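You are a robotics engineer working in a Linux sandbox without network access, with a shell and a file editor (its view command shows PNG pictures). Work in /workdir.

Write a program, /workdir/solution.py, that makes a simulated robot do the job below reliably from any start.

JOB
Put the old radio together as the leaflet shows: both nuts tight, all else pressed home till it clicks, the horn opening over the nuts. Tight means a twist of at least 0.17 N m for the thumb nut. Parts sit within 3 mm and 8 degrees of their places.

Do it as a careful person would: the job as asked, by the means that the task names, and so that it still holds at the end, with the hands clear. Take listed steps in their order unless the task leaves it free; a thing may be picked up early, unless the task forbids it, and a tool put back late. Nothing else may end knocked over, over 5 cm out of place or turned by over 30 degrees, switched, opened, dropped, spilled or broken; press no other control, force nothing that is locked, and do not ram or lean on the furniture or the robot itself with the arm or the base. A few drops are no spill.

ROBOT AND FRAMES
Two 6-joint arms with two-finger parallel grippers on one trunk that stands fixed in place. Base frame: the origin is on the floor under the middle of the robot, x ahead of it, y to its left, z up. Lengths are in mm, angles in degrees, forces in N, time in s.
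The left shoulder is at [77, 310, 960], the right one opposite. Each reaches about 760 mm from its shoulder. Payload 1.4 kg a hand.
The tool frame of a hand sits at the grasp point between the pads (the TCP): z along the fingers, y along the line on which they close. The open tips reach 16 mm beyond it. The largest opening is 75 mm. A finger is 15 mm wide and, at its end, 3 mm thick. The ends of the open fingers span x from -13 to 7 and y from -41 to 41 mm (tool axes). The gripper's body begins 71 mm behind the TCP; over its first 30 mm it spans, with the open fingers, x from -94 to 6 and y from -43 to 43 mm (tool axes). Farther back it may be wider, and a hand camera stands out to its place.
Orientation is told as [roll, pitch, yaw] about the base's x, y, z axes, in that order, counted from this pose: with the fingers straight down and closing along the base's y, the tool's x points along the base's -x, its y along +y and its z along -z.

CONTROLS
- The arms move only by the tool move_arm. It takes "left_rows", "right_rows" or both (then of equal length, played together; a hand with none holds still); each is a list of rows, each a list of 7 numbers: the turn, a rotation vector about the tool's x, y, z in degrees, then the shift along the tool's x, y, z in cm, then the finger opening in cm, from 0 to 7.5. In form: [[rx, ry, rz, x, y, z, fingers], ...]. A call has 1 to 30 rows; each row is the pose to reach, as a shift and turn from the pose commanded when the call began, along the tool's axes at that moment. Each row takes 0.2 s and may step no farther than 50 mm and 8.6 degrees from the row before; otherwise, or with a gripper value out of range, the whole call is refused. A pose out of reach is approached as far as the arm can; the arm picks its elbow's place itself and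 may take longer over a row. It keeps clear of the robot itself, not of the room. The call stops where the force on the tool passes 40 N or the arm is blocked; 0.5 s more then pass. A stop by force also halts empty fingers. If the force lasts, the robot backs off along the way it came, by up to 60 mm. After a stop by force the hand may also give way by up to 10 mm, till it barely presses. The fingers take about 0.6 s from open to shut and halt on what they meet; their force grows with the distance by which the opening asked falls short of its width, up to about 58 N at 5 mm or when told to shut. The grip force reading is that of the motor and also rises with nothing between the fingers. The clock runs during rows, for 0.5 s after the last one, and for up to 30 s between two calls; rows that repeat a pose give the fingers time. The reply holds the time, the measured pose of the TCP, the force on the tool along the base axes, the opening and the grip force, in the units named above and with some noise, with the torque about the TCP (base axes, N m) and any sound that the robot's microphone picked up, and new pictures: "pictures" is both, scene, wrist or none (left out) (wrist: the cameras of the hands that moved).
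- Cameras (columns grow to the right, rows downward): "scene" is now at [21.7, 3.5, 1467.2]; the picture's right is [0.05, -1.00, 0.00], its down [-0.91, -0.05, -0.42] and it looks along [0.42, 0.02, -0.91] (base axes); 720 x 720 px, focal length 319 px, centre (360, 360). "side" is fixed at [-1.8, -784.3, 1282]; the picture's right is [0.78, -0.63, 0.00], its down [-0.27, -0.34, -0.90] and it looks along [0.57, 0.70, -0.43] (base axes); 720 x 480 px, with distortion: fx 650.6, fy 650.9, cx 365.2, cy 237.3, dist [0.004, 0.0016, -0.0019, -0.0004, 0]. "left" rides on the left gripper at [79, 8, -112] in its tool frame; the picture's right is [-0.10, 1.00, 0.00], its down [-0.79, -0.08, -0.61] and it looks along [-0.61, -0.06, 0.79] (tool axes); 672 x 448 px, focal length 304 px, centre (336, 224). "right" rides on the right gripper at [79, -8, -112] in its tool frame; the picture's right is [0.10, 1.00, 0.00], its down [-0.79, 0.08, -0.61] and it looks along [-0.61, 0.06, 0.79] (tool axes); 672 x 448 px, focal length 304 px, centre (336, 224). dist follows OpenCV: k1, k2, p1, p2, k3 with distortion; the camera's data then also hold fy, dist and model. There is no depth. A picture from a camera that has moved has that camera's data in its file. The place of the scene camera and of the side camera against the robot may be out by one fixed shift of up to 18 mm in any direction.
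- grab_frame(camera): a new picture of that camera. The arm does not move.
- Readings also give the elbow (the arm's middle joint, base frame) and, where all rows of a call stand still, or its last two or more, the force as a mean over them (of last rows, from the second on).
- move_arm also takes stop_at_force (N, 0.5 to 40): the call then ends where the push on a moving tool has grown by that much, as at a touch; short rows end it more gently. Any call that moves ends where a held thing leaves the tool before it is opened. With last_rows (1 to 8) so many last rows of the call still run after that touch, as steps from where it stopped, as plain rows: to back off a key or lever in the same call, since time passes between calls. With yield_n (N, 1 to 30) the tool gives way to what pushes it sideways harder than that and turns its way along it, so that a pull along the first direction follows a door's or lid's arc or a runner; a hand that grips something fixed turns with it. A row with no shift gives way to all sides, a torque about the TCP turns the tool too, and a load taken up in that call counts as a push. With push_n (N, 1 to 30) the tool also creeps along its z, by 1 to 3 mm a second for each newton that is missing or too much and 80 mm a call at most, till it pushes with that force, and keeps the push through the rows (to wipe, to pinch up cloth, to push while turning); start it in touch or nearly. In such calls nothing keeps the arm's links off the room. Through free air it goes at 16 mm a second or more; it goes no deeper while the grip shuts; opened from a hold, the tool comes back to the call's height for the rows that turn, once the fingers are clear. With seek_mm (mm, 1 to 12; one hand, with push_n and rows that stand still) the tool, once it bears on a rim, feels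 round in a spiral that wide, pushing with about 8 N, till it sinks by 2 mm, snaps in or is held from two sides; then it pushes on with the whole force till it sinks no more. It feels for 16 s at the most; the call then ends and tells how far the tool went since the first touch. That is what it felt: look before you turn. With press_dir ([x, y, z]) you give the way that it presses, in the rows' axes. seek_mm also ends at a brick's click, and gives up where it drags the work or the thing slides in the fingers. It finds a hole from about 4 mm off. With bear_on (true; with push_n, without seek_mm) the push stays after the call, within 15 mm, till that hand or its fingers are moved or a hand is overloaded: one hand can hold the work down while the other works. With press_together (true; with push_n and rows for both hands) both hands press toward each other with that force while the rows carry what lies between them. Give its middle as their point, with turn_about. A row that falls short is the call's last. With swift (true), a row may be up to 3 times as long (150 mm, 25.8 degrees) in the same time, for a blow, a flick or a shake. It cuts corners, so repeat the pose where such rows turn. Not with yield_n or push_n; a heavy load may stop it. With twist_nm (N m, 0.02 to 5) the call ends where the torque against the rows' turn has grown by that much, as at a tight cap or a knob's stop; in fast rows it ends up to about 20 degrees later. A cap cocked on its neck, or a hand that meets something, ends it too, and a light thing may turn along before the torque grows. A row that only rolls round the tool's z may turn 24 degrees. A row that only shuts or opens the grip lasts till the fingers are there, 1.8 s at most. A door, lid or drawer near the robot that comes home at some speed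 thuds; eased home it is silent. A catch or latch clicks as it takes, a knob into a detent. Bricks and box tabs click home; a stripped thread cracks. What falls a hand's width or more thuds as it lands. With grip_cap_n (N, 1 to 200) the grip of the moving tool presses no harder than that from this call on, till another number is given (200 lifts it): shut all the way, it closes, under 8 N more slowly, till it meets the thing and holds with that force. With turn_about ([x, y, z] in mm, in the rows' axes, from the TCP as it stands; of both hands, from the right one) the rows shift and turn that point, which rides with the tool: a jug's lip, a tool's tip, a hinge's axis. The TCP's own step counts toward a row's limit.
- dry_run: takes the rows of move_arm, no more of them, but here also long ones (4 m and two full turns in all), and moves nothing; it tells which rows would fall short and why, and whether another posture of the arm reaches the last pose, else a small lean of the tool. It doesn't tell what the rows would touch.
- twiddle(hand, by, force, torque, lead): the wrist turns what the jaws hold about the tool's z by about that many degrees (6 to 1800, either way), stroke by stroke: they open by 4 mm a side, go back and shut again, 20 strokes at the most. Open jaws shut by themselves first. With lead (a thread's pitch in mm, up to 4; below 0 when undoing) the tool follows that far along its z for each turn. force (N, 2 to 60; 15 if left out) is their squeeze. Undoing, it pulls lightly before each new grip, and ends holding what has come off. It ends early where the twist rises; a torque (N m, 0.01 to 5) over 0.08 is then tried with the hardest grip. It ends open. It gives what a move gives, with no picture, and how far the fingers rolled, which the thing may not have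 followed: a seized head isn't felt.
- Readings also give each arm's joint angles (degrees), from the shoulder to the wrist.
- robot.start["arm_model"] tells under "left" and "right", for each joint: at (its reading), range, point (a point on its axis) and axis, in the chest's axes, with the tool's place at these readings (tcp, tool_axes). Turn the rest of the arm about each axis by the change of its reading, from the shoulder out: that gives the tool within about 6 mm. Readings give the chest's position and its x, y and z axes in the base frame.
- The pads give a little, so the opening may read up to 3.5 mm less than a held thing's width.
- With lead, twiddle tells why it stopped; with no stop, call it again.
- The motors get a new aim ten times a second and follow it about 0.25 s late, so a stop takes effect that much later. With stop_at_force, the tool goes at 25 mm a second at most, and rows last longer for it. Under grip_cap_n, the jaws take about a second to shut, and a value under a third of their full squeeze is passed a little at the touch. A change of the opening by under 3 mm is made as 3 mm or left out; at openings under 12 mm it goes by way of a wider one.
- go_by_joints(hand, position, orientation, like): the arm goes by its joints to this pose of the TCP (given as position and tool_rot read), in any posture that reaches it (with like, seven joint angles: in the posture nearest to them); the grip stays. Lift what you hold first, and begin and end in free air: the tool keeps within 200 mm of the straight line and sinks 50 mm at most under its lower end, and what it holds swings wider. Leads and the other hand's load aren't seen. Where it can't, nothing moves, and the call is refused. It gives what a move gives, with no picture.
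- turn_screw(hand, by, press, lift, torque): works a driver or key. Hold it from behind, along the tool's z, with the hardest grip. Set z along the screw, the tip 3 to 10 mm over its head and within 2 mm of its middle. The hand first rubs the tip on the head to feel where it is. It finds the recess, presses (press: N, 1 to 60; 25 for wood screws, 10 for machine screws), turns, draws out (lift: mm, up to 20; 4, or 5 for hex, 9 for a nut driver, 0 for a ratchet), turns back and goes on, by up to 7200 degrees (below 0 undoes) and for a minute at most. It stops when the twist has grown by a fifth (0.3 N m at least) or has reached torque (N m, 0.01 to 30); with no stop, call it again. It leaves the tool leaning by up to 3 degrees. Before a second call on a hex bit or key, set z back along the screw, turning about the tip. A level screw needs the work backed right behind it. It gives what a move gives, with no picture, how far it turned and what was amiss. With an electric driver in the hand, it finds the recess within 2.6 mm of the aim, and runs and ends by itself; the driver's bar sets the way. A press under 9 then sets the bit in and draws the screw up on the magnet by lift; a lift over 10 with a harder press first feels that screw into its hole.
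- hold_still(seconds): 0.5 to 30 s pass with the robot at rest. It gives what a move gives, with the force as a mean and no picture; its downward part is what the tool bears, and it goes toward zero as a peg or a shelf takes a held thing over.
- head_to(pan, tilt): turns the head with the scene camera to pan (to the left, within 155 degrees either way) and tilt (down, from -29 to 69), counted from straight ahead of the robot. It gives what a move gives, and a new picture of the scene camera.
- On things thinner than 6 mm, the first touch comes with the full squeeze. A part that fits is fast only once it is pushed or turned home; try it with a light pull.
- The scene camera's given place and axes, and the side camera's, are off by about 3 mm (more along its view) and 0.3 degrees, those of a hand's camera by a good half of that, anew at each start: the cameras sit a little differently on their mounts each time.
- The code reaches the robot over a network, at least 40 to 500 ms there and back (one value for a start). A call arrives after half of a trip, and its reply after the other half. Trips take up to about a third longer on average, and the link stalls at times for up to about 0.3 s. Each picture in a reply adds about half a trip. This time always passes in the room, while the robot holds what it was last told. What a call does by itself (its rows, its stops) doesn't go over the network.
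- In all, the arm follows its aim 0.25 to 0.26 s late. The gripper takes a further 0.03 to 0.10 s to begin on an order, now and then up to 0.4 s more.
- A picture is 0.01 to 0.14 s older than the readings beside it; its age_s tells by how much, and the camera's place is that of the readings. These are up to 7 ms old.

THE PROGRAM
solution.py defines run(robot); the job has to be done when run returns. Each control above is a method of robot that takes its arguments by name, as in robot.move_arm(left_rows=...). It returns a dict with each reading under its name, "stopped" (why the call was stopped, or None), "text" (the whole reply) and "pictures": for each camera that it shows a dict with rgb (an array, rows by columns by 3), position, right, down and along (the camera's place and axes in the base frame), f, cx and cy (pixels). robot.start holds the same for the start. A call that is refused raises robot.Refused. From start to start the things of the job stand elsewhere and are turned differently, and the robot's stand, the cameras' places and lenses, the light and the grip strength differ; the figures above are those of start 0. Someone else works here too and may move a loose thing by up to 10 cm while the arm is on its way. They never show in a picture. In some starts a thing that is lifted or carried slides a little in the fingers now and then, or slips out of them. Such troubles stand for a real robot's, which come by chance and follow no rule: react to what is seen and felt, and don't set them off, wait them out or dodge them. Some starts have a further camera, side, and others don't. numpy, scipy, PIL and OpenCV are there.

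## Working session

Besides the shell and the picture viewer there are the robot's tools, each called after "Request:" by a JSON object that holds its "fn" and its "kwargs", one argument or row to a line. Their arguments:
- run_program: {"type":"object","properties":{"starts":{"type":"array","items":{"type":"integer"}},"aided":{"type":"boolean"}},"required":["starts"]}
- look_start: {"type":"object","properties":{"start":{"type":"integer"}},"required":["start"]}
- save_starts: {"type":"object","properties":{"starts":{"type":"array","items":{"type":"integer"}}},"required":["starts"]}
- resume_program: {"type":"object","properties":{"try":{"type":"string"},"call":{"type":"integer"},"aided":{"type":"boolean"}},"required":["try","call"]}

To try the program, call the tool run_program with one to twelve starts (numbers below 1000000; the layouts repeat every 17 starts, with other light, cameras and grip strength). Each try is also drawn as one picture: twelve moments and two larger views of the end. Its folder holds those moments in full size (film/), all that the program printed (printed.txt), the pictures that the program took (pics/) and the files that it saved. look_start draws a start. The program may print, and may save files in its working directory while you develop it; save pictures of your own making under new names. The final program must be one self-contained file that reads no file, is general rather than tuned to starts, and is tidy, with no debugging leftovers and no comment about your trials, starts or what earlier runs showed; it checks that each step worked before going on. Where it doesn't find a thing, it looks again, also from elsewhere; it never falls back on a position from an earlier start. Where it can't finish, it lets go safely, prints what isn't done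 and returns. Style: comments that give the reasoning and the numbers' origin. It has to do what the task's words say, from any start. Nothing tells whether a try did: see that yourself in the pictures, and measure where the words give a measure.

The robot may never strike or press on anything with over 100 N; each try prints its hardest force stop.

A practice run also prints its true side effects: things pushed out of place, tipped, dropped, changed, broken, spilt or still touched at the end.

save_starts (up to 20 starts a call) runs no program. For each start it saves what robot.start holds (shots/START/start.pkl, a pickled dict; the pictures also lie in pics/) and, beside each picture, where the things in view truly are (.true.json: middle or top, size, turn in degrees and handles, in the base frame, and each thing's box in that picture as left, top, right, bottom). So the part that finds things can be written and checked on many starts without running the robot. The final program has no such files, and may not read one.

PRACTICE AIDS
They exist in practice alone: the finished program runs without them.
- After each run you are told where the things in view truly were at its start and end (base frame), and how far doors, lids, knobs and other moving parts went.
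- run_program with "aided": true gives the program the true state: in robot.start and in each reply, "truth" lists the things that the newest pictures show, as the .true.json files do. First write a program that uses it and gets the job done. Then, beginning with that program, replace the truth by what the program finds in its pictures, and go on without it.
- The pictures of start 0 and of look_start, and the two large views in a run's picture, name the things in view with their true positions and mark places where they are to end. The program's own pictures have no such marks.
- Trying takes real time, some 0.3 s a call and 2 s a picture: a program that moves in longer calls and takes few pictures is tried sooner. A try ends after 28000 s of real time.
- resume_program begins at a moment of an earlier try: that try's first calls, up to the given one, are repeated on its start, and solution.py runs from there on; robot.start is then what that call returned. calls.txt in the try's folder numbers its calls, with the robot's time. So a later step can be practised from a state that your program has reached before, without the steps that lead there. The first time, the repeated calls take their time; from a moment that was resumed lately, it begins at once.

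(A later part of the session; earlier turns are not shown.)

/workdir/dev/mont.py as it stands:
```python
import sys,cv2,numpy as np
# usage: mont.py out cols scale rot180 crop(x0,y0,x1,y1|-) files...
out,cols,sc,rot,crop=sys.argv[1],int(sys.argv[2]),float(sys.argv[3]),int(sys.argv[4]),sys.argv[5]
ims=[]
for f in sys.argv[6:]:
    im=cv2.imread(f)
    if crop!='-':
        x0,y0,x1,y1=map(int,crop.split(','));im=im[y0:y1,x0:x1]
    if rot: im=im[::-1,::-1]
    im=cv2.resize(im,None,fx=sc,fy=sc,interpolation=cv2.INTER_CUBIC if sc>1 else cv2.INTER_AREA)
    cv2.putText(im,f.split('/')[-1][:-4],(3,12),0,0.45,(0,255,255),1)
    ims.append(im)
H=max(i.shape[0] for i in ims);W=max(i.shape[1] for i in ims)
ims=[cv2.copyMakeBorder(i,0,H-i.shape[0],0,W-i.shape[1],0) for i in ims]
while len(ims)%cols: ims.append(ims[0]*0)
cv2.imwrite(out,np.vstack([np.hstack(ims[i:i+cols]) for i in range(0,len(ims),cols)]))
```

```bash
cd /workdir; for s in 34 36; do awk '/STEP 11/{f=1} f' runs/019_start$s/log.txt | grep -E "PLAN|push|lined up|seen|dip|light|FITTED|slid|laid|STATE" | cut -c1-220; done; for s in runs/018_*; do echo $s; awk '/STEP 11/{f=1} f' $s/log.txt | grep -E "PLAN|push|lined up|seen|FITTED" | cut -c1-220; done
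```

```text
1895.3 PLAN horn R grip 377 at [-19.7  -0.   77.7] z [0.87, 0.0, 0.5] cost 27.2 take 1.4 put 1.8 spare
1915.6   laid right gap 16.0 [  5.2 -10.7  -5.8] [-0.6 -0.4  0.1] [-0.   0.5 -0.2  0.1  0.9  0.2]
1931.6 PLAN horn R grip 370 at [-17.2  -0.   79.8] z [0.77, 0.0, -0.64] cost 18.4 take 1.2 put 1.1 spare
1955.0   laid right gap 15.8 [ 5.2  0.  -2.2] [-0.2 -0.2 -0.2] [-0.1  0.7 -0.6  0.4  0.3 -0.5]
1974.6 PLAN horn R grip 244 at [-16.3   0.7 150.2] z [-0.5, -0.84, -0.22] cost 9.6 take 5.9 put 3.7 final
1992.6   slid [-8.2  0.3  0. ] [0.7 2.1 0.9]
2021.0   lined up: tilt 78 eye [-109.1  -59.1  171.4] gap 27.8
2021.1 STATE lined11 call 681
2026.1     dip [0. 0.] -> [-0.8  0.3 -8.7] turn [ 0.1 -0.1  0.1] F [0.7, 0.5, 1.8] T [-0.02, 0.09, -0.03] lag [-0.1  0.3 -0.2  0.3  0.1 -0.3] 
2028.7     light [0. 0.] -> [ -1.5   1.1 -10.2] turn [0.1 0.3 0.2] F [0.0, 0.5, 4.2] T [0.06, 0.06, 0.02] lag [-0.   0.1  0.7  0.8 -1.  -0.6] 
2037.9   seen [-0.7 -0.2 -8.1]
2042.9     push (6,) -> [-0.4  0.7  0.3] turn [ 0.2  0.3 -0.1] F [7.9, -0.6, 4.6] T [0.09, 0.05, 0.02] lag [ 0.   0.3  0.5  3.2 -1.7 -1.7] 
2045.5     push (11,) -> [-0.5  0.2 -1.7] turn [ 0.   0.6 -0.5] F [2.4, 0.8, 9.2] T [0.3, -0.11, 0.04] lag [-0.   0.7  0.5  5.9 -2.5 -2.7] 
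2048.3     push (16,) -> [-2.4 -1.  -3.9] turn [-0.5  1.5 -0.9] F [1.1, 1.9, 11.2] T [0.37, -0.2, 0.07] lag [-0.1  1.1  1.1  6.9 -3.1 -3.2] 
2051.0     push (21,) -> [-2.7 -1.8 -6.7] turn [-0.8  2.2 -1.6] F [4.6, 1.4, 17.0] T [0.3, -0.13, 0.17] lag [-0.1  1.4  1.4  9.5 -3.3 -4.2] snap
2057.2     push (0,) -> [0.2 1.8 1.5] turn [ 0.5  1.4 -1.4] F [2.1, 1.5, -1.8] T [0.31, 0.18, 0.02] lag [-0.1 -0.1  0.3  0.1  1.2 -2. ] snap
2061.8 FITTED horn rel [-0.2 -0.5  0.2] [-0.1  0.   0.8] truth [([631.0, -162.0, 893.0], -89.0, 0)]
2061.8 STATE done11 call 695
2232.3 PLAN horn R grip 722 at [-33.3  -0.2 146.4] z [0.98, -0.13, -0.16] cost 5.1 take 1.8 put 3.3 final
2242.8   slid [ 1.1  3.6 -1.3] [ 2.  -0.6 -2.2]
2290.1   lined up: tilt 80 eye [155.4  11.3 116.5] gap 22.8
2290.1 STATE lined11 call 831
2294.3     dip [0. 0.] -> [-0.4 -0.9 -8.6] turn [-0.  -0.1 -0.2] F [-0.6, -0.4, 0.4] T [-0.06, 0.07, -0.02] lag [-0.1  0.2  0.1 -0.1  0.5 -0.2] 
2296.5     light [0. 0.] -> [ -0.3   0.8 -11.5] turn [ 0.3  0.  -0.1] F [-2.4, -3.7, 1.2] T [0.0, -0.03, -0.02] lag [-0.   0.   0.6  0.8  1.1 -0.4] 
2307.1   seen [ 0.3  0.8 -9.5]
2311.9     push (6,) -> [ 0.1  0.1 -1.1] turn [ 0.2  0.1 -0.1] F [-3.3, -6.2, 3.6] T [0.11, 0.02, 0.03] lag [-0.   0.4  0.4  2.3  2.1 -0. ] 
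2314.7     push (11,) -> [-0.4  1.1 -2.6] turn [0.2 0.3 0.2] F [-2.0, -4.6, 6.4] T [0.12, -0.36, -0.02] lag [-0.1  0.7  0.7  4.5  3.6  0.2] 
2318.0     push (16,) -> [-0.7  0.7 -4.5] turn [-0.1  0.6  0.3] F [-0.1, 3.1, 13.3] T [0.04, 0.02, 0.04] lag [-0.1  0.9  1.2  6.4  5.2  0.5] 
2321.2     push (21,) -> [-1.7 -0.2 -6.7] turn [-0.2  0.9  0.4] F [-1.2, 1.0, 15.1] T [0.01, -0.32, -0.02] lag [-0.1  1.2  1.3  8.2  6.6  0.4] 
2324.5     push (26,) -> [ -3.   -1.8 -10. ] turn [-0.7  1.5  0.6] F [-0.6, 0.7, 18.8] T [-0.01, -0.47, -0.02] lag [-0.1  1.3  2.1  9.4  7.9  0.2] 
2327.6     push (31,) -> [ -4.   -1.3 -13.8] turn [-0.7  2.2  1.2] F [-2.1, -5.6, 22.7] T [0.57, -0.08, 0.15] lag [ 0.   1.8  2.1 11.9  8.2 -0.3] snap
2335.9     push (0,) -> [1.7 3.4 0.4] turn [ 0.4 -0.2  0.4] F [1.7, 3.3, 0.9] T [0.01, 0.28, 0.26] lag [ 0.  -0.2  0.1  1.1 -0.4  0.6] snap
2339.4 STATE done11 call 847
runs/018_start0
 414.9 PLAN horn R grip 56 at [-18.1  -0.7  74.5] z [0.92, 0.23, 0.32] cost 27.7 take 1.9 put 1.5 spare
 441.9 PLAN horn R grip 369 at [-16.8   0.   79.8] z [0.64, 0.0, -0.77] cost 18.1 take 1.2 put 1.3 spare
 473.8 PLAN horn R grip 264 at [-16.3   0.6 150.4] z [-0.5, -0.75, -0.43] cost 9.2 take 5.7 put 3.5 final
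 572.6   lined up: tilt 63 eye [-108.6  -59.2  200.6] gap 26.8
 589.1   seen [-0.3 -0.9 -9.2]
 593.3     push (6,) -> [0.4 0.7 6.7] turn [ 0.8  0.4 -0.8] F [-4.5, -2.3, 7.3] T [-0.06, 0.21, 0.06] lag [ 0.3  0.8  0.7  2.9 -3.  -2.6] 
 595.7     push (11,) -> [ 0.1 -0.4  3.8] turn [ 0.6  0.5 -1.1] F [5.2, -4.4, 14.2] T [-0.28, 0.56, 0.37] lag [ 0.3  1.3  0.2  6.  -4.9 -3.6] snap
 600.4     push (0,) -> [0.  1.1 7.8] turn [ 1.1  0.6 -0.7] F [-9.5, -3.7, 2.5] T [0.08, 0.14, 0.03] lag [ 0.3  0.1  0.8 -0.3 -0.6 -1.6] snap
 605.0 FITTED horn rel [1.5 0.2 0.8] [ 0.  -0.3 -1. ] truth [([631.0, -162.0, 893.0], -91.0, 0)]
runs/018_start11
 488.6 PLAN horn R grip 546 at [-0.1 -0.2 46.8] z [0.2, 0.74, -0.64] cost 21.5 take 4.3 put 1.6 spare
 541.0 PLAN horn L grip 572 at [-16.3  -0.7 150.2] z [-0.5, 0.84, -0.22] cost 10.0 take 5.5 put 4.5 final
 618.7   lined up: tilt 80 eye [-108.3   59.8  188.7] gap 27.4
 639.0   seen [  0.   -0.6 -10. ]
 643.7     push (6,) -> [-0.4 -0.7  4.6] turn [-0.4  0.6 -0. ] F [-4.7, 2.2, 9.4] T [0.44, 0.16, 0.07] lag [-0.2  0.4  1.7  4.1  0.8  2. ] 
 646.1     push (11,) -> [-1.9 -0.1  2.5] turn [-0.4  1.  -0.2] F [3.3, 1.2, 11.8] T [0.21, 0.04, 0.07] lag [-0.2  0.7  2.   8.3  1.4  3. ] 
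 648.1     push (16,) -> [-4.   0.9  0.2] turn [-0.2  1.3  0.2] F [4.2, -0.3, 14.5] T [0.09, -0.07, 0.0] lag [-0.2  1.9  0.4 13.5  1.3  4.1] 
 650.4     push (21,) -> [-7.   3.3 -5. ] turn [0.6 2.3 0.3] F [-1.7, 2.0, 19.7] T [-0.03, -0.33, 0.21] lag [-0.2  2.   1.4 16.2  1.4  4.5] snap
 655.3     push (0,) -> [-0.2 -1.6  6.8] turn [-1.1  0.6  0.2] F [0.5, 1.8, 3.8] T [0.64, 0.4, 0.12] lag [-0.2  0.2  0.4  0.3  0.3  1.6] snap
 661.3 FITTED horn rel [ 1.5 -2.   0.2] [-2.1 -0.7 -3.2] truth [([631.0, -62.0, 893.0], -91.0, 0)]
runs/018_start15
 350.7 PLAN horn R grip 26 at [-33.3   0.  146.4] z [0.98, -0.0, -0.17] cost 13.3 take 2.6 put 1.5 spare
 379.7 PLAN horn R grip 191 at [ 0.   0.2 46.8] z [-0.0, -0.77, -0.64] cost 3.7 take 1.8 put 2.0 final
 398.5 PLAN horn R grip 191 at [ 0.   0.2 46.8] z [-0.0, -0.77, -0.64] cost 7.0 take 3.5 put 2.0 final
 423.2 PLAN horn R grip 191 at [ 0.   0.2 46.8] z [-0.0, -0.77, -0.64] cost 9.9 take 4.9 put 2.0 final
 447.6 PLAN horn R grip 191 at [ 0.   0.2 46.8] z [-0.0, -0.77, -0.64] cost 12.9 take 6.5 put 2.0 final
 471.0 PLAN horn R grip 512 at [-36.9   3.1 123. ] z [0.45, 0.45, -0.77] cost 14.1 take 1.5 put 1.4 spare
 513.7 PLAN horn R grip 392 at [-28.2   0.  148.2] z [-0.64, -0.0, -0.77] cost 4.9 take 1.4 put 3.5 final
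runs/018_start9
 287.7 PLAN horn R grip 392 at [-28.2   0.  148.2] z [-0.64, -0.0, -0.77] cost 3.5 take 1.4 put 2.2 final
 343.5   lined up: tilt 41 eye [-99.8  -5.9 204.1] gap 22.0
 358.7   seen [-0.5  0.1 -8.7]
 361.7     push (6,) -> [4.7 0.2 5. ] turn [ 0.1 -0.9  0.2] F [-2.9, -0.5, 4.3] T [-0.05, -0.1, -0.01] lag [0.1 0.9 0.4 5.2 0.8 0.3] 
 363.4     push (11,) -> [1.  0.4 3.2] turn [ 0.  -0.4  0.3] F [0.9, -0.7, 10.3] T [-0.09, 0.07, 0.03] lag [0.  1.4 0.4 8.6 1.2 0.2] 
 365.1     push (16,) -> [-1.5  0.9  2.1] turn [-0.1  0.2  0.4] F [0.0, -0.8, 12.2] T [0.01, -0.22, -0.05] lag [-0.1  1.3  1.4 11.6  1.9  0.2] 
 366.8     push (21,) -> [-7.1  0.7 -0.8] turn [0.  0.8 0.4] F [3.2, 0.6, 13.6] T [0.11, -0.26, 0.02] lag [-0.   2.2  0.5 16.1  2.2 -0.1] 
 368.5     push (26,) -> [-11.3   0.8  -2.8] turn [0.2 1.7 0.4] F [5.6, 0.4, 21.3] T [-0.02, -0.06, -0.03] lag [ 0.1  2.2  1.3 19.6  2.6 -0.2] 
 374.0     push (0,) -> [4.  4.9 5. ] turn [ 0.9 -0.7  0.2] F [-2.8, -2.4, 4.4] T [0.08, -0.18, 0.01] lag [ 0.   0.2  0.4  0.3 -0.6 -0.3] 
 397.5 PLAN horn R grip 191 at [ 0.   0.2 46.8] z [-0.0, -0.77, -0.64] cost 4.1 take 0.9 put 3.2 final
 416.6 PLAN horn R grip 392 at [-28.2   0.  148.2] z [-0.64, -0.0, -0.77] cost 6.5 take 2.9 put 2.2 final
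 468.2   lined up: tilt 41 eye [-98.9  -9.2 207.3] gap 21.8
 482.6   seen [-0.9 -0.4 -8.9]
 487.4     push (6,) -> [3.5 1.4 4.5] turn [ 0.3 -0.7  0.1] F [-4.4, -1.4, 5.7] T [-0.02, -0.1, -0.01] lag [0.  0.8 0.5 4.9 0.7 0.1] 
 493.5     push (11,) -> [-0.7  1.1  2.9] turn [ 0.3 -0.   0.2] F [-1.5, -0.2, 9.5] T [-0.05, -0.06, -0.01] lag [0.1 1.2 0.7 8.  1.2 0.1] 
 495.8     push (16,) -> [-3.6  1.6  1.6] turn [0.1 0.7 0.3] F [0.4, -0.8, 14.6] T [-0.04, -0.18, 0.02] lag [-0.   1.   1.9 11.   1.9  0.1] 
 498.3     push (21,) -> [-8.6  0.6 -1.6] turn [0.1 1.5 0.4] F [2.9, 0.2, 18.0] T [0.01, -0.12, -0.04] lag [ 0.1  1.4  1.9 14.9  2.3  0. ] 
 501.1     push (26,) -> [-14.    0.3  -2.8] turn [0.1 2.2 0.5] F [8.1, 1.4, 22.2] T [-0.09, -0.06, -0.08] lag [ 0.2  2.   1.7 19.1  2.8 -0. ] 
 508.8     push (0,) -> [1.8 3.8 4.1] turn [ 0.8 -0.4  0.1] F [-2.3, -1.3, 5.3] T [0.02, -0.08, -0.01] lag [ 0.   0.3  0.3 -0.  -0.6 -0.3] 
 555.0 PLAN horn R grip 264 at [-16.3   0.6 150.4] z [-0.5, -0.75, -0.43] cost 9.2 take 5.6 put 3.5 final
 614.2   lined up: tilt 67 eye [-113.4  -49.1  195.5] gap 27.3
 630.2   seen [-0.  -1.6 -8.8]
 633.5     push (6,) -> [0.  2.5 6.9] turn [ 1.1  0.2 -0.5] F [-0.6, -2.5, 10.1] T [-0.25, 0.33, 0.01] lag [ 0.2  1.   0.1  4.5 -2.4 -2.7] 
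 635.3     push (11,) -> [-0.9  1.4  5.2] turn [ 1.1  0.6 -0.7] F [-1.4, -1.7, 12.8] T [-0.2, 0.22, -0.07] lag [ 0.4  1.2  0.5  7.4 -3.9 -3.7] 
 637.3     push (16,) -> [-2.3  0.9  2.4] turn [ 1.   1.1 -0.9] F [1.1, -3.0, 17.1] T [0.18, 0.11, 0.14] lag [ 0.4  1.3  0.7 10.7 -5.2 -4.5] snap
 641.4     push (0,) -> [2.  2.8 8.3] turn [ 1.6  0.2 -0.7] F [-4.6, -2.9, 2.6] T [-0.21, 0.19, -0.17] lag [ 0.4  0.3  0.2  0.8 -0.6 -2.2] snap
 645.2 FITTED horn rel [ 1.9  1.1 -0.2] [ 1.3 -0.6  2.7] truth [([583.0, -134.0, 893.0], -89.0, 0)]
```

```bash
cd /workdir; python dev/mont.py v/a.png 4 1 0 - runs/019_start35/o/04{69,70,71,72}_* runs/019_start35/o/05{68,69,70,71}_* runs/019_start37/o/05{52,53,54,55}_*; grep -A14 "=== 68[34] " runs/019_start35/replies.txt | cut -c1-400 | head -60
```

```text
=== 683 move_arm {'right_rows': 5}
t: 1546.2
left_position: [453.7, -57.8, 965.6]
left_tool_rot: [-27.0, -20.4, 3.1]
left_ft_force: [1.4, -0.8, 0.0]
left_wrist_torque: [0.07, 0.0, -0.02]
left_finger_gap: 75.0
left_grasp_force: 0.0
left_joint angles: [36.7, 37.8, 0.0, 62.9, 47.0, 81.4, 37.4]
left_elbow: [206.1, 191.1, 1168.9]
right_position: [590.7, -158.1, 956.0]
right_tool_rot: [4.7, -42.5, -4.3]
right_ft_force: [7.1, 1.6, 20.4]
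right_wrist_torque: [-0.1, -0.18, -0.07]
right_finger_gap: 21.4
--
=== 684 move_arm {'right_rows': 5}
t: 1548.2
left_position: [453.7, -57.8, 965.5]
left_tool_rot: [-26.9, -20.4, 3.1]
left_ft_force: [-0.1, 0.1, 0.5]
left_wrist_torque: [-0.03, 0.01, 0.0]
left_finger_gap: 75.0
left_grasp_force: 0.1
left_joint angles: [36.7, 37.8, 0.0, 62.9, 47.0, 81.4, 37.4]
left_elbow: [206.1, 191.1, 1168.9]
right_position: [601.2, -157.1, 965.7]
right_tool_rot: [6.1, -45.6, -5.8]
right_ft_force: [0.1, 0.0, 2.3]
right_wrist_torque: [0.01, -0.04, -0.04]
right_finger_gap: 21.3
```

View /workdir/v/a.png

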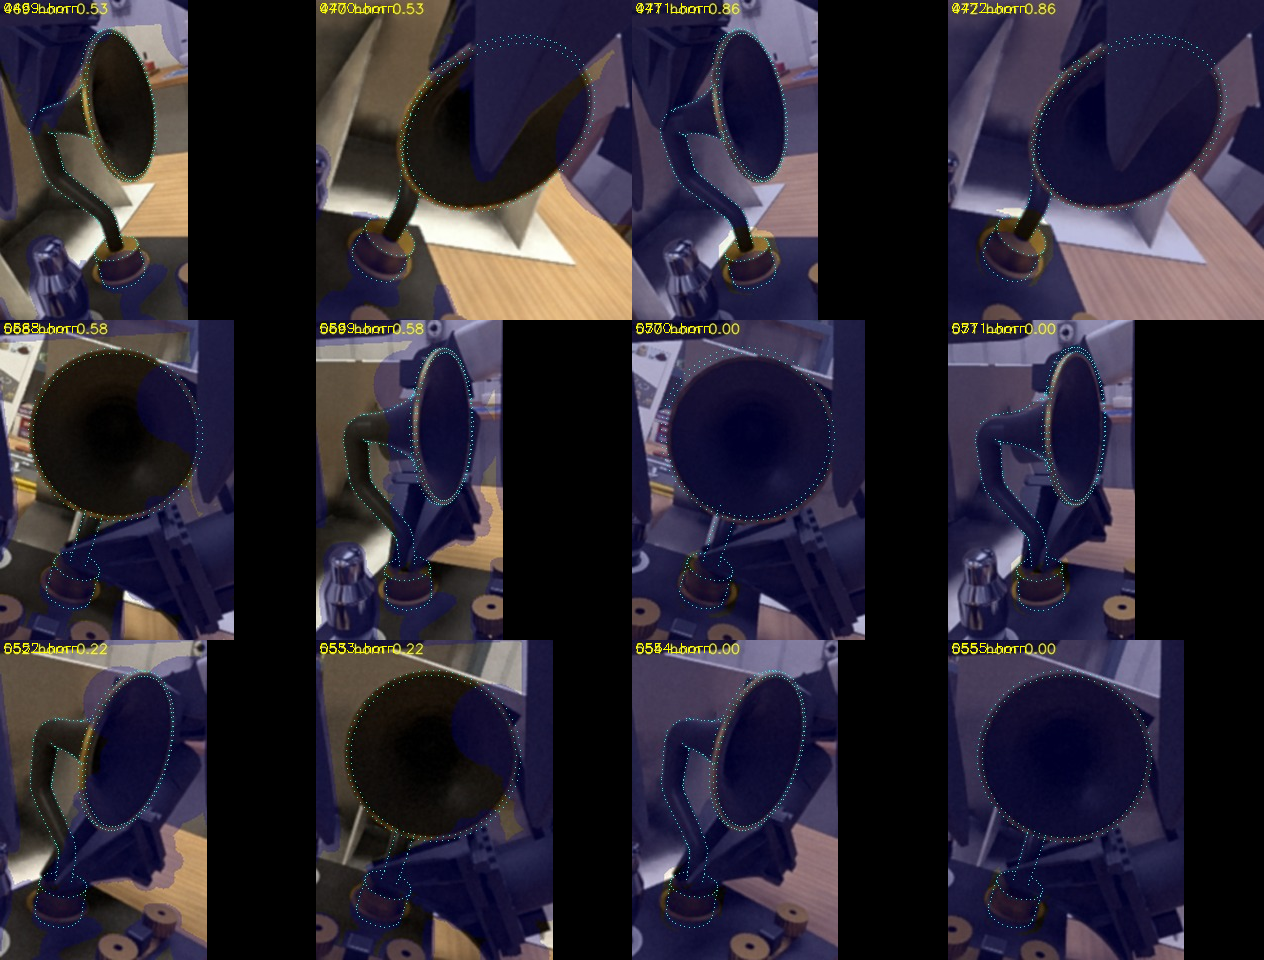

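```bash
cd /workdir; awk '/STEP 1 /{f=1} /STEP 2 /{f=0} f' runs/019_start36/log.txt | grep -vE "   look|wring" | awk '!/ loose /{print} / loose /{if($4>0.7)print}' | cut -c1-210 | head -50; grep -A16 "=== 7[01] " runs/019_start36/replies.txt | grep -E "===|right|stop" | cut -c1-300
```

```text
 178.4 STEP 1 thumb nut
 187.5 survey #39 cabinet [533.8  20.9 810.2] [ -0.    0.  177.7] []
 194.3    loose #46 0.88 48.01 1.00 [ 431.1 -278.   746.6] z [-0.0, -0.0, 1.0]
 194.4    loose #47 0.87 48.68 0.90 [ 431.1 -277.9  746.4] z [-0.0, -0.01, 1.0]
 195.2 PLAN thumb nut R grip 13 at [-6.3  0.  18.6] z [0.77, -0.0, -0.64] cost 13.3 take 5.1 put 8.2 final
 201.7    loose #51 0.90 [ 432.6 -280.5  744.5] z [-0.0, 0.0, 1.0]
 201.7   take thumb nut [ 2.7 -2.3 -0. ] [-0.   0.3  0. ]
 203.5   at grip thumb nut [-0.2 -0.6  0.8] [-0.   0.1 -0. ]
 204.8   gripped right gap 22.3 thumb nut 24.80
 208.0    held #52 0.61 44.87 [ 433.8 -280.4  779.1] z [0.0, -0.01, 1.0]
 208.1    held #53 0.77 41.74 [ 435.4 -275.6  777.5] z [0.03, 0.08, 1.0]
 214.9    held #54 0.58 26.62 [579.7 107.7 839.1] z [0.01, 0.01, 1.0]
 215.0    held #55 0.80 28.11 [583.9 114.2 837.1] z [0.04, 0.09, 0.99]
 215.6    socket #56 0.83 [534.1  23.3 811.3] z [-0.0, -0.0, 1.0]
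 215.6   line up right gap 22.3 [-1.8 -0.6  8.3] [0.2 1.2 0. ] [2.2 0.4 1.5] [-0.1 -0.3  0.1]
 218.9   call 71 STOPPED stopped in row 7 (right hand): the force on the tool passed its limit at 40 N (the readings are from after the stop); the commanded pose is now the measured one
 218.9   SETBACK the hand was stopped over the seat
 222.0    held #57 0.39 25.12 [578.3 108.4 863.3] z [0.03, 0.04, 1.0]
 222.1    held #58 0.75 29.30 [583.  113.9 862.3] z [0.02, 0.06, 1.0]
 228.1    held #59 0.64 45.00 [ 428.6 -279.3  774.3] z [0.01, 0.0, 1.0]
 228.4    held #60 0.63 47.13 [ 428.4 -276.7  774. ] z [0.02, -0.0, 1.0]
 231.0   laid right gap 22.3 [ 5.7 -4.  -1.4] [-0.2 -0.2  0.2] [-0.2  0.3  0.7 -1.   0.4 -0.1]
 242.0 survey #61 cabinet [533.8  20.9 810.2] [ -0.    0.  177.7] []
 248.9    loose #68 0.92 71.38 1.00 [ 435.  -277.4  744.8] z [-0.01, -0.0, 1.0]
 248.9    loose #69 0.91 74.64 0.90 [ 434.6 -277.9  746.5] z [-0.0, -0.0, 1.0]
 249.9 PLAN thumb nut L grip 13 at [-6.3  0.  18.6] z [0.77, -0.0, -0.64] cost 14.9 take 7.2 put 7.7 final
 259.1    loose #74 0.88 [ 439.5 -277.3  753.8] z [-0.0, 0.01, 1.0]
 259.1   take thumb nut [-7.8  4.2 -4.5] [-0.7 -0.4 -1.2]
 261.2   at grip thumb nut [-0.6  0.4 -1.1] [-0.2 -0.1 -0.5]
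 262.2   gripped left gap 22.1 thumb nut 24.80
 265.7    held #75 0.57 35.75 [ 437.4 -275.7  786.9] z [0.01, -0.01, 1.0]
 265.7    held #76 0.82 36.72 [ 439.  -282.   785.1] z [0.06, -0.08, 1.0]
 273.0    held #77 0.57 21.73 [577.2 107.1 837.7] z [0.01, 0.03, 1.0]
 273.0    held #78 0.62 24.46 [580.5 109.7 836.5] z [0.04, 0.05, 1.0]
 273.7    socket #79 0.79 [532.9  21.3 811.9] z [0.0, 0.0, 1.0]
 273.7   line up left gap 22.1 [-1.5  0.1  7.1] [-0.8  1.5 -0. ] [-0.3  1.   1.3] [ 0.1  0.2 -0.1]
 278.8    held #80 0.57 20.12 [579.  107.9 833.4] z [0.0, -0.0, 1.0]
 278.9    held #81 0.63 20.80 [581.  108.5 833.3] z [-0.01, -0.01, 1.0]
 279.6    socket #82 0.79 [531.6  20.  811.6] z [0.0, 0.0, 1.0]
 279.6   line up left gap 22.1 [2.1 0.  3. ] [-0.  -0.1  0. ] [-2.   0.5  1.1] [0.2 0.2 0.2]
 279.6   lined up: tilt 51 eye [104.7  93.5  43.7] gap 22.1
 279.6 STATE lined1 call 93
 286.7     push (6,) -> [-1.1  1.2  6.2] turn [ 0.1 -0.4  0.1] F [4.4, -3.3, 5.5] T [0.04, -0.05, 0.04] lag [ 0.2  0.6 -0.6  2.5 -3.3  0.2] 
 295.7     push ('turned', 136) -> [1.  5.5 3.9] turn [   0.8    1.8 -134.2] F [-7.6, -0.6, 1.3] T [-0.21, -0.02, 0.06] lag [ 0.1  1.4 -1.7  2.6  1.1  0.9] 
 297.3     push ('pulled', np.float64(2.789338813289305)) -> [2.1 6.3 6.5] turn [   1.6    2.7 -134.3] F [-7.6, -1.2, -7.2] T [-0.28, 0.05, 0.0] lag [ 0.1 -0.5  0.1  0.4 -1.2 -0.3] 
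 303.8    socket #83 0.80 [533.5  21.3 809.3] z [-0.01, -0.0, 1.0]
 303.8    seated #84 0.36 [579.2 105.8 816.5] z [-0.02, 0.08, 1.0]
 303.8 FITTED thumb nut rel [-1.3 -1.6  0.7] [-4.   2.6  0. ] truth [([578.0, 121.0, 825.0], 22.0, 0)]
 303.8 STATE done1 call 102
 309.5    socket #85 0.76 [533.2  20.6 811.8] z [0.01, -0.0, 1.0]
=== 70 grab_frame {'camera': 'right'}
=== 71 move_arm {'right_rows': 11}
right_position: [570.4, 123.5, 849.0]
right_tool_rot: [-3.5, -52.9, 61.3]
right_ft_force: [7.1, 6.0, -0.9]
right_wrist_torque: [0.02, 0.04, -0.03]
right_finger_gap: 22.3
right_grasp_force: 56.8
right_joint angles: [36.7, 63.5, 0.0, 51.1, 14.1, 74.0, -15.1]
```

```bash
cd /workdir; awk '/STEP 1 /{f=1} /STEP 2 /{f=0} f' runs/019_start37/log.txt | grep -vE "   look|wring" | awk '!/ loose /{print} / loose /{if($4>0.7)print}' | cut -c1-210 | head -32; echo; awk '/STEP 8 /{f=1} /STEP 9 /{f=0} f' runs/019_start37/log.txt | grep -vE "   look|wring" | awk '!/ loose /{print} / loose /{if($4>0.6)print}' | cut -c1-210 | tail -n 62
```

```text
 187.0 STEP 1 thumb nut
 197.5 survey #42 cabinet [525.8 -14.7 808.5] [ 0.   0.  -0.6] []
 203.3    loose #43 0.71 74.36 1.00 [ 363.8 -279.3  744.2] z [0.0, 0.0, 1.0]
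 203.4    loose #44 0.72 74.22 0.90 [ 363.8 -279.4  744.1] z [0.0, 0.01, 1.0]
 204.0    loose #48 0.71 77.59 0.80 [ 365.  -280.9  742.4] z [-0.04, 0.05, 1.0]
 204.2    loose #49 0.89 97.77 1.00 [ 365.6 -193.7  744.5] z [-0.0, -0.0, 1.0]
 204.3    loose #50 0.88 98.98 0.90 [ 365.6 -193.8  744.6] z [-0.01, 0.0, 1.0]
 205.0 PLAN thumb nut R grip 16 at [-2.1  0.  20.8] z [0.34, -0.0, -0.94] cost 4.7 take 1.4 put 3.3 final
 210.8    loose #54 0.99 [ 366.2 -195.   743.4] z [-0.0, 0.0, 1.0]
 210.8   take thumb nut [ 0.1 -1.3  1.1] [ 0.2  0.1 -0.1]
 213.0   at grip thumb nut [2.5 1.  0.6] [-0.1  0.2  0.1]
 214.4   at grip thumb nut [ 0.2 -1.   0.3] [ 0.3 -0.1  0.2]
 218.3   gripped right gap 0.0 thumb nut 24.80
 219.4   SETBACK the fingers did not close on it as they should
 229.4 survey #55 cabinet [525.8 -14.7 808.5] [ 0.   0.  -0.6] []
 235.3    loose #56 0.91 107.56 1.00 [ 430.4 -235.7  744.4] z [-0.0, -0.0, 1.0]
 235.4    loose #57 0.91 106.41 0.90 [ 430.4 -235.7  744.4] z [-0.0, -0.0, 1.0]
 236.3 PLAN thumb nut R grip 17 at [-0.6  0.  21. ] z [0.17, -0.0, -0.98] cost 7.2 take 2.5 put 3.8 final
 241.4    loose #61 0.96 [ 430.3 -236.5  743.4] z [-0.0, -0.0, 1.0]
 241.4   take thumb nut [ 0.9 -0.4  0.9] [-0.  -0.1  0. ]
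 242.9   at grip thumb nut [-1.   0.5 -2.7] [ 0.2 -0.5  0.3]
 243.9   at grip thumb nut [-1.4 -1.7  1.1] [ 0.3  0.1 -0.3]
 245.2   gripped right gap 23.8 thumb nut 24.80
 249.7    held #62 0.98 70.21 [ 430.1 -234.7  779.8] z [-0.01, -0.01, 1.0]
 258.0    held #63 0.95 27.67 [ 482.  -101.2  838.4] z [-0.01, 0.01, 1.0]
 258.9    socket #64 0.85 [522.6 -14.1 806.2] z [0.01, -0.0, 1.0]
 258.9   line up right gap 23.8 [-0.3 -2.  13. ] [-0.2  0.9 -0. ] [ 1.9  1.7 -2. ] [ 0.2 -0.2 -0.2]
 264.7    held #65 0.88 24.04 [ 478.6 -103.4  822.7] z [0.0, -0.0, 1.0]
 265.5    socket #66 0.80 [524.  -15.5 807. ] z [0.0, -0.0, 1.0]
 265.5   line up right gap 23.8 [ 1.9  1.8 -3.1] [ 0.2  0.1 -0. ] [ 0.4  1.8 -1.7] [-0.  -0.3 -0.4]
 265.5   lined up: tilt 11 eye [ 73.6 -63.1 126.1] gap 23.8
 265.5 STATE lined1 call 83

1986.4   line up right gap 31.7 [-0.3  1.   1.7] [-0.1  0.6  0. ] [ 0.2 -1.4 -1.2] [ 0.1  0.5 -0.3]
1986.4   lined up: tilt 39 eye [-129.6   -7.7  105.5] gap 31.7
1986.4 STATE lined8 call 655
1994.2     dip [0. 0.] -> [ 1.6 -0.6 -3.6] turn [-0.2 -0.2  0.6] F [-1.5, 0.7, 7.9] T [-0.07, 0.34, -0.03] lag [ 0.1  0.4  0.8 -0.7  0.1  0.6] 
1997.1     light [0. 0.] -> [ 3.  -0.4 -4.4] turn [-0.2 -0.5  0.6] F [-0.7, 1.7, 9.3] T [-0.09, 0.29, -0.01] lag [-0.   0.7 -0.   1.9  0.4  0.7] 
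1999.7    socket #305 0.74 [522.6 -15.3 806. ] z [0.01, -0.0, 1.0]
1999.7   seen [ 3.9 -0.3 -2.6]
2008.9     dip [1.7 0. ] -> [ 4.5  0.2 -4.2] turn [ 0.1 -0.9  0.2] F [3.3, 2.7, 7.5] T [-0.05, 0.29, 0.0] lag [-0.   0.7 -0.1  0.6  0.4  0.3] 
2012.3     light [1.7 0. ] -> [ 6.6 -0.3 -5.8] turn [-0.3 -0.6  0.4] F [1.8, 1.3, 8.9] T [-0.13, 0.31, 0.02] lag [-0.   0.6  0.   2.   0.7  0.6] 
2014.8    socket #306 0.72 [522.5 -15.2 805.9] z [0.01, -0.0, 1.0]
2014.8   seen [ 7.4 -0.3 -3.9]
2025.0     dip [-1.7  0. ] -> [ 3.2  0.5 -3.9] turn [ 0.4 -1.1  0. ] F [-1.9, 0.2, 5.9] T [0.0, 0.17, 0.02] lag [0.1 0.4 0.2 0.7 0.3 0.1] 
2028.2     light [-1.7  0. ] -> [ 7.   0.5 -5.6] turn [ 0.1 -0.9  0.1] F [2.5, 1.5, 7.1] T [-0.09, 0.24, -0.02] lag [ 0.1  0.6 -0.1  2.5  0.5  0.4] 
2030.7    socket #307 0.76 [522.2 -15.  806.6] z [0.01, -0.0, 1.0]
2030.7   seen [ 8.2  0.2 -4.4]
2035.3     push (6,) -> [1.7 0.2 2.9] turn [-0.1 -0.4  0.2] F [1.0, 0.7, 9.5] T [0.01, 0.23, 0.04] lag [-0.   0.7  0.5  3.3  1.   0.3] 
2038.7     push (11,) -> [-0.2  0.5  0.7] turn [-0.   0.1  0.4] F [-0.6, 0.1, 13.3] T [0.08, 0.17, 0.03] lag [-0.   0.9  0.7  5.6  1.3  0.3] 
2042.4     push (16,) -> [-2.3  0.7 -1.6] turn [-0.2  0.7  0.6] F [-2.2, -1.3, 14.5] T [0.08, -0.11, 0.08] lag [-0.   0.9  1.4  7.5  1.8  0.3] 
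2045.7     push (21,) -> [-4.6 -0.9 -4.7] turn [-0.3  1.1  0.5] F [1.2, 0.7, 18.0] T [-0.01, 0.06, 0.04] lag [ 0.   1.3  1.1 10.3  2.4  0.2] 
2049.1     push (26,) -> [-6.  -0.9 -6.4] turn [-0.1  1.8  0.7] F [4.9, 2.2, 21.9] T [0.04, 0.11, 0.03] lag [ 0.1  1.5  1.7 12.4  2.6  0.3] 
2052.1     push (31,) -> [ -8.3  -0.4 -10.1] turn [-0.2  2.2  0.9] F [1.5, 0.3, 22.8] T [0.19, -0.11, 0.02] lag [ 0.1  1.7  1.5 15.2  3.1  0.3] 
2054.9     push (36,) -> [-10.2  -0.3 -13.1] turn [0.  2.7 1. ] F [8.5, 3.0, 24.8] T [0.07, 0.04, 0.08] lag [ 0.1  1.9  1.7 17.8  3.4  0.2] 
2063.8     push (0,) -> [2.3 1.4 2.9] turn [ 0.2 -0.5  0.3] F [-3.9, -1.9, 2.8] T [0.04, -0.05, -0.01] lag [-0.   0.2  0.1  0.4 -0.1  0.3] 
2068.1   SETBACK it did not click
2076.3 survey #308 cabinet [523.1 -13.8 808.5] [ 0.  -0.  -1.6] []
2097.7    loose #367 0.64 39.00 0.80 [566.4 -57.1 798.1] z [0.15, -0.04, 0.99]
2098.0 PLAN silver valve R grip 13 at [-3.1  0.  51.6] z [0.77, -0.0, -0.64] cost 4.7 take 1.8 put 2.0 final
2101.4   take silver valve [-2.4 -1.3 -1.3] [-0.   0.2 -0.5]
2102.8   at grip silver valve [ 1.1 -1.1  0.4] [-0.2  0.5 -0.6]
2104.3   gripped right gap 32.0 silver valve 33.00
2109.0    held #372 0.47 6.29 [567.3 -60.8 835.2] z [0.19, 0.04, 0.98]
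2109.1    held #373 0.50 12.52 [566.  -61.3 835.3] z [0.19, 0.04, 0.98]
2115.1    held #374 0.53 8.56 [559.  -61.5 818.3] z [0.06, 0.06, 1.0]
2115.1    held #375 0.59 17.28 [558.  -61.6 818. ] z [0.05, 0.07, 1.0]
2115.8    socket #376 0.83 [522.  -13.1 808.1] z [0.01, -0.0, 1.0]
2115.8   line up right gap 32.0 [-2.9 -3.2  7.5] [-4.2  1.8 -0. ] [-1.4  0.4 -0.7] [-0.   0.4  0.8]
2123.3    held #377 0.40 10.99 [562.9 -59.6 810.3] z [0.01, -0.0, 1.0]
2123.4    held #378 0.63 21.88 [559.8 -59.4 809.9] z [0.02, 0.0, 1.0]
2123.4   slid [-3.7 -3.  -1.2] [-4.2  2.3  1. ]
2123.5    socket #379 0.86 [523.4 -15.  809.1] z [0.01, -0.0, 1.0]
2123.5   line up right gap 32.0 [-4.3  0.8 -1.8] [-0.5  0.8 -0. ] [ 0.4 -1.3  0.2] [0.1 0.5 1.3]
2130.2    held #380 0.63 26.08 [565.6 -61.4 812.2] z [-0.01, -0.0, 1.0]
2130.3    held #381 0.64 26.15 [565.9 -61.4 812.2] z [-0.02, -0.0, 1.0]
2130.8    socket #382 0.81 [523.3 -15.1 809.2] z [0.01, -0.0, 1.0]
2130.8   line up right gap 32.0 [1.7 0.5 0.5] [ 0.3 -1.1  0. ] [ 0.4 -1.3  0.2] [0.1 0.5 1.2]
2130.8   lined up: tilt 53 eye [-133.5   24.6   75.8] gap 32.0
2130.9 STATE lined8 call 697
2138.3     dip [0. 0.] -> [ 1.1 -0.1 -4.6] turn [ 0.  -0.6 -0.2] F [-0.3, 0.8, 2.3] T [-0.03, 0.01, 0.03] lag [-0.1  0.6  0.   0.2  0.6 -0.1] 
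2140.8     light [0. 0.] -> [ 0.9 -0.3 -6.3] turn [-0.3 -0.2 -0.1] F [-4.8, -3.4, 4.2] T [0.01, -0.01, 0.03] lag [-0.2  0.6  0.2  1.6  1.2 -0. ] 
2143.2    socket #383 0.82 [522.  -14.8 806.9] z [0.01, -0.0, 1.0]
2143.2   seen [ 2.2 -0.6 -4.1]
2148.5     push (6,) -> [-0.4  0.2  3. ] turn [-0.2  0.1  0.1] F [-3.3, -3.1, 5.9] T [0.02, -0.04, -0.05] lag [-0.1  0.7  0.6  3.1  1.6 -0. ] 
2152.0     push (11,) -> [-3.3  1.  -0.9] turn [0.1 0.5 0.3] F [5.6, 2.4, 8.0] T [0.0, -0.03, -0.02] lag [-0.1  1.1  0.2  6.6  2.4 -0.3] 
2155.1     push (16,) -> [-5.   1.7 -3.1] turn [0.2 1.  0.6] F [2.2, 1.1, 12.5] T [0.04, -0.08, 0.0] lag [-0.1  1.4  0.4  9.7  3.2 -0.4] 
2158.4     push (21,) -> [-7.6  1.1 -6.5] turn [0.3 1.7 0.8] F [1.5, -0.5, 16.4] T [0.1, -0.14, -0.02] lag [-0.   1.6  0.6 12.4  4.  -0.6] 
2161.4     push (26,) -> [-11.3   1.  -11.6] turn [0.4 3.1 1.2] F [3.3, -0.1, 16.6] T [0.11, -0.16, 0.03] lag [ 0.2  1.5  1.3 14.4  4.3 -0.8] snap
2168.5     push (0,) -> [-2.2  1.3 -1.4] turn [0.  0.4 0.1] F [0.6, 1.7, -0.5] T [0.07, 0.07, -0.1] lag [-0.2 -0.1  0.1 -0.4 -0.2 -0.2] snap
2172.7    socket #384 0.87 [521.8 -12.9 809.1] z [0.01, -0.0, 1.0]
2172.7    seated #385 0.54 [560.8 -58.9 794.5] z [0.11, -0.03, 0.99]
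2172.7 FITTED silver valve rel [-1.6 -0.4 -2.6] [-0.1  6.1 -0. ] truth [([573.0, -66.0, 836.0], 148.0, 3)]
2172.7 STATE done8 call 710
2172.7 RESULT 8 True
```

```bash
cd /workdir; awk '/STEP 8 /{f=1} /STEP 9 /{f=0} f' runs/019_start37/log.txt | grep -vE "wring" | awk '!/ loose /{print} / loose /{if($4>0.55)print}' | cut -c1-170 | head -52; python dev/mont.py v/a.png 4 1 0 - $(ls runs/019_start37/o/0{29,30}*_held* | tail -n 6) runs/019_start37/o/030[457]_socket*  runs/019_start37/o/03{67,72,78}_*
```

```text
1905.3 STEP 8 silver valve
1912.7 survey #247 cabinet [523.1 -13.8 808.5] [ 0.  -0.  -1.6] []
1916.3    look 628
1916.5    loose #248 0.91 185.34 0.59 [512.  348.6 752.8] z [-0.8, 0.6, -0.02]
1918.2    loose #264 0.58 126.33 0.70 [548.8 463.  751.7] z [-0.98, -0.17, 0.11]
1919.6 PLAN silver valve L grip 23 at [ 3.1 -0.  51.6] z [-0.77, 0.0, -0.64] cost 11.4 take 1.7 put 0.7 spare
1924.2    look 630
1924.3    loose #274 0.58 [549.7 463.7 755.6] z [-0.98, -0.17, 0.09]
1924.4    loose #275 0.56 [551.6 464.  754.9] z [-0.98, -0.17, 0.09]
1924.4   take silver valve [-2.   0.9  2.5] [-0.1 -0.7  0.2]
1926.0   at grip silver valve [ 2.2 -0.5 -0.1] [-0.1  0.2 -0.4]
1926.9   at grip silver valve [1.  0.1 0.5] [0.  0.2 0.2]
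1928.0   gripped left gap 31.7 silver valve 33.00
1930.8    look 635
1930.9    held #276 0.62 37.38 [546.  464.2 789. ] z [-0.98, -0.18, 0.09]
1931.0    held #277 0.61 38.24 [546.5 464.2 788.9] z [-0.98, -0.18, 0.09]
1937.5    look 637
1937.6    held #278 0.55 38.94 [409.8 201.6 777.7] z [-0.0, 0.01, 1.0]
1937.7    held #279 0.61 39.57 [409.7 201.5 778.1] z [0.0, 0.01, 1.0]
1940.3   laid left gap 31.7 [ 4.6 -6.3 -0.5] [-0.4 -0.2 -0.2] [-0.3  0.3  0.1  0.3  0.4 -0.8]
1945.6    look 642
1945.8    loose #280 0.89 216.74 0.00 [409.6 304.2 743.5] z [0.01, -0.03, 1.0]
1946.0    loose #281 0.88 218.28 1.00 [508.7 246.6 750.8] z [-0.76, 0.65, -0.0]
1946.2    loose #282 0.70 84.62 1.00 [414.7 200.3 743.6] z [-0.02, 0.01, 1.0]
1946.9    loose #289 0.70 85.20 0.90 [414.6 200.3 743.7] z [-0.02, 0.0, 1.0]
1947.0    loose #290 0.71 91.50 0.80 [415.7 199.8 742.3] z [-0.02, 0.01, 1.0]
1947.1    loose #291 0.70 94.43 0.80 [417.6 198.9 739.1] z [-0.0, -0.0, 1.0]
1947.6 PLAN silver valve R grip 14 at [-2.6  0.  52.1] z [0.64, -0.0, -0.77] cost 1.8 take 0.7 put 1.1 final
1955.7    look 645
1955.8    loose #294 0.69 [417.2 204.5 744.7] z [-0.01, -0.01, 1.0]
1955.8    loose #295 0.70 [417.6 204.9 744.3] z [-0.01, -0.0, 1.0]
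1955.9    loose #296 0.71 [417.5 205.1 744.1] z [0.0, 0.0, 1.0]
1955.9   take silver valve [-4.4  0.1  2.3] [-0.8  0.   0.6]
1957.9   at grip silver valve [4.9 1.7 0.9] [-0.   0.8  0.2]
1959.2   at grip silver valve [-0.5  0.7 -0.6] [-0.2  0.1 -0.1]
1960.5   gripped right gap 31.7 silver valve 33.00
1964.0    look 650
1964.1    held #297 0.59 62.37 [415.3 202.7 778.5] z [-0.0, -0.01, 1.0]
1964.3    held #298 0.64 60.69 [414.7 202.2 779. ] z [-0.01, -0.01, 1.0]
1974.6    look 653
1974.7    held #299 0.63 25.13 [561.1 -58.2 825. ] z [-0.01, -0.01, 1.0]
1974.8    held #300 0.65 23.85 [561.1 -58.  825.3] z [-0.02, -0.01, 1.0]
1975.5    socket #301 0.81 [523.2 -14.7 807.6] z [0.01, -0.0, 1.0]
1975.5   line up right gap 31.7 [-2.9  2.7 14.8] [ 0.3 -1.1  0. ] [-0.  -0.9 -1.2] [ 0.   0.5 -0.4]
1985.6    look 655
1985.7    held #302 0.61 22.38 [563.7 -60.3 812. ] z [0.02, -0.0, 1.0]
1985.8    held #303 0.59 22.61 [563.3 -60.2 812.1] z [0.03, -0.0, 1.0]
1986.4    socket #304 0.83 [523.4 -15.2 807.7] z [0.01, -0.0, 1.0]
1986.4   line up right gap 31.7 [-0.3  1.   1.7] [-0.1  0.6  0. ] [ 0.2 -1.4 -1.2] [ 0.1  0.5 -0.3]
1986.4   lined up: tilt 39 eye [-129.6   -7.7  105.5] gap 31.7
1986.4 STATE lined8 call 655
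1994.2     dip [0. 0.] -> [ 1.6 -0.6 -3.6] turn [-0.2 -0.2  0.6] F [-1.5, 0.7, 7.9] T [-0.07, 0.34, -0.03] lag [ 0.1  0.4  0.8 -0.7  0.1  0.6] 
```

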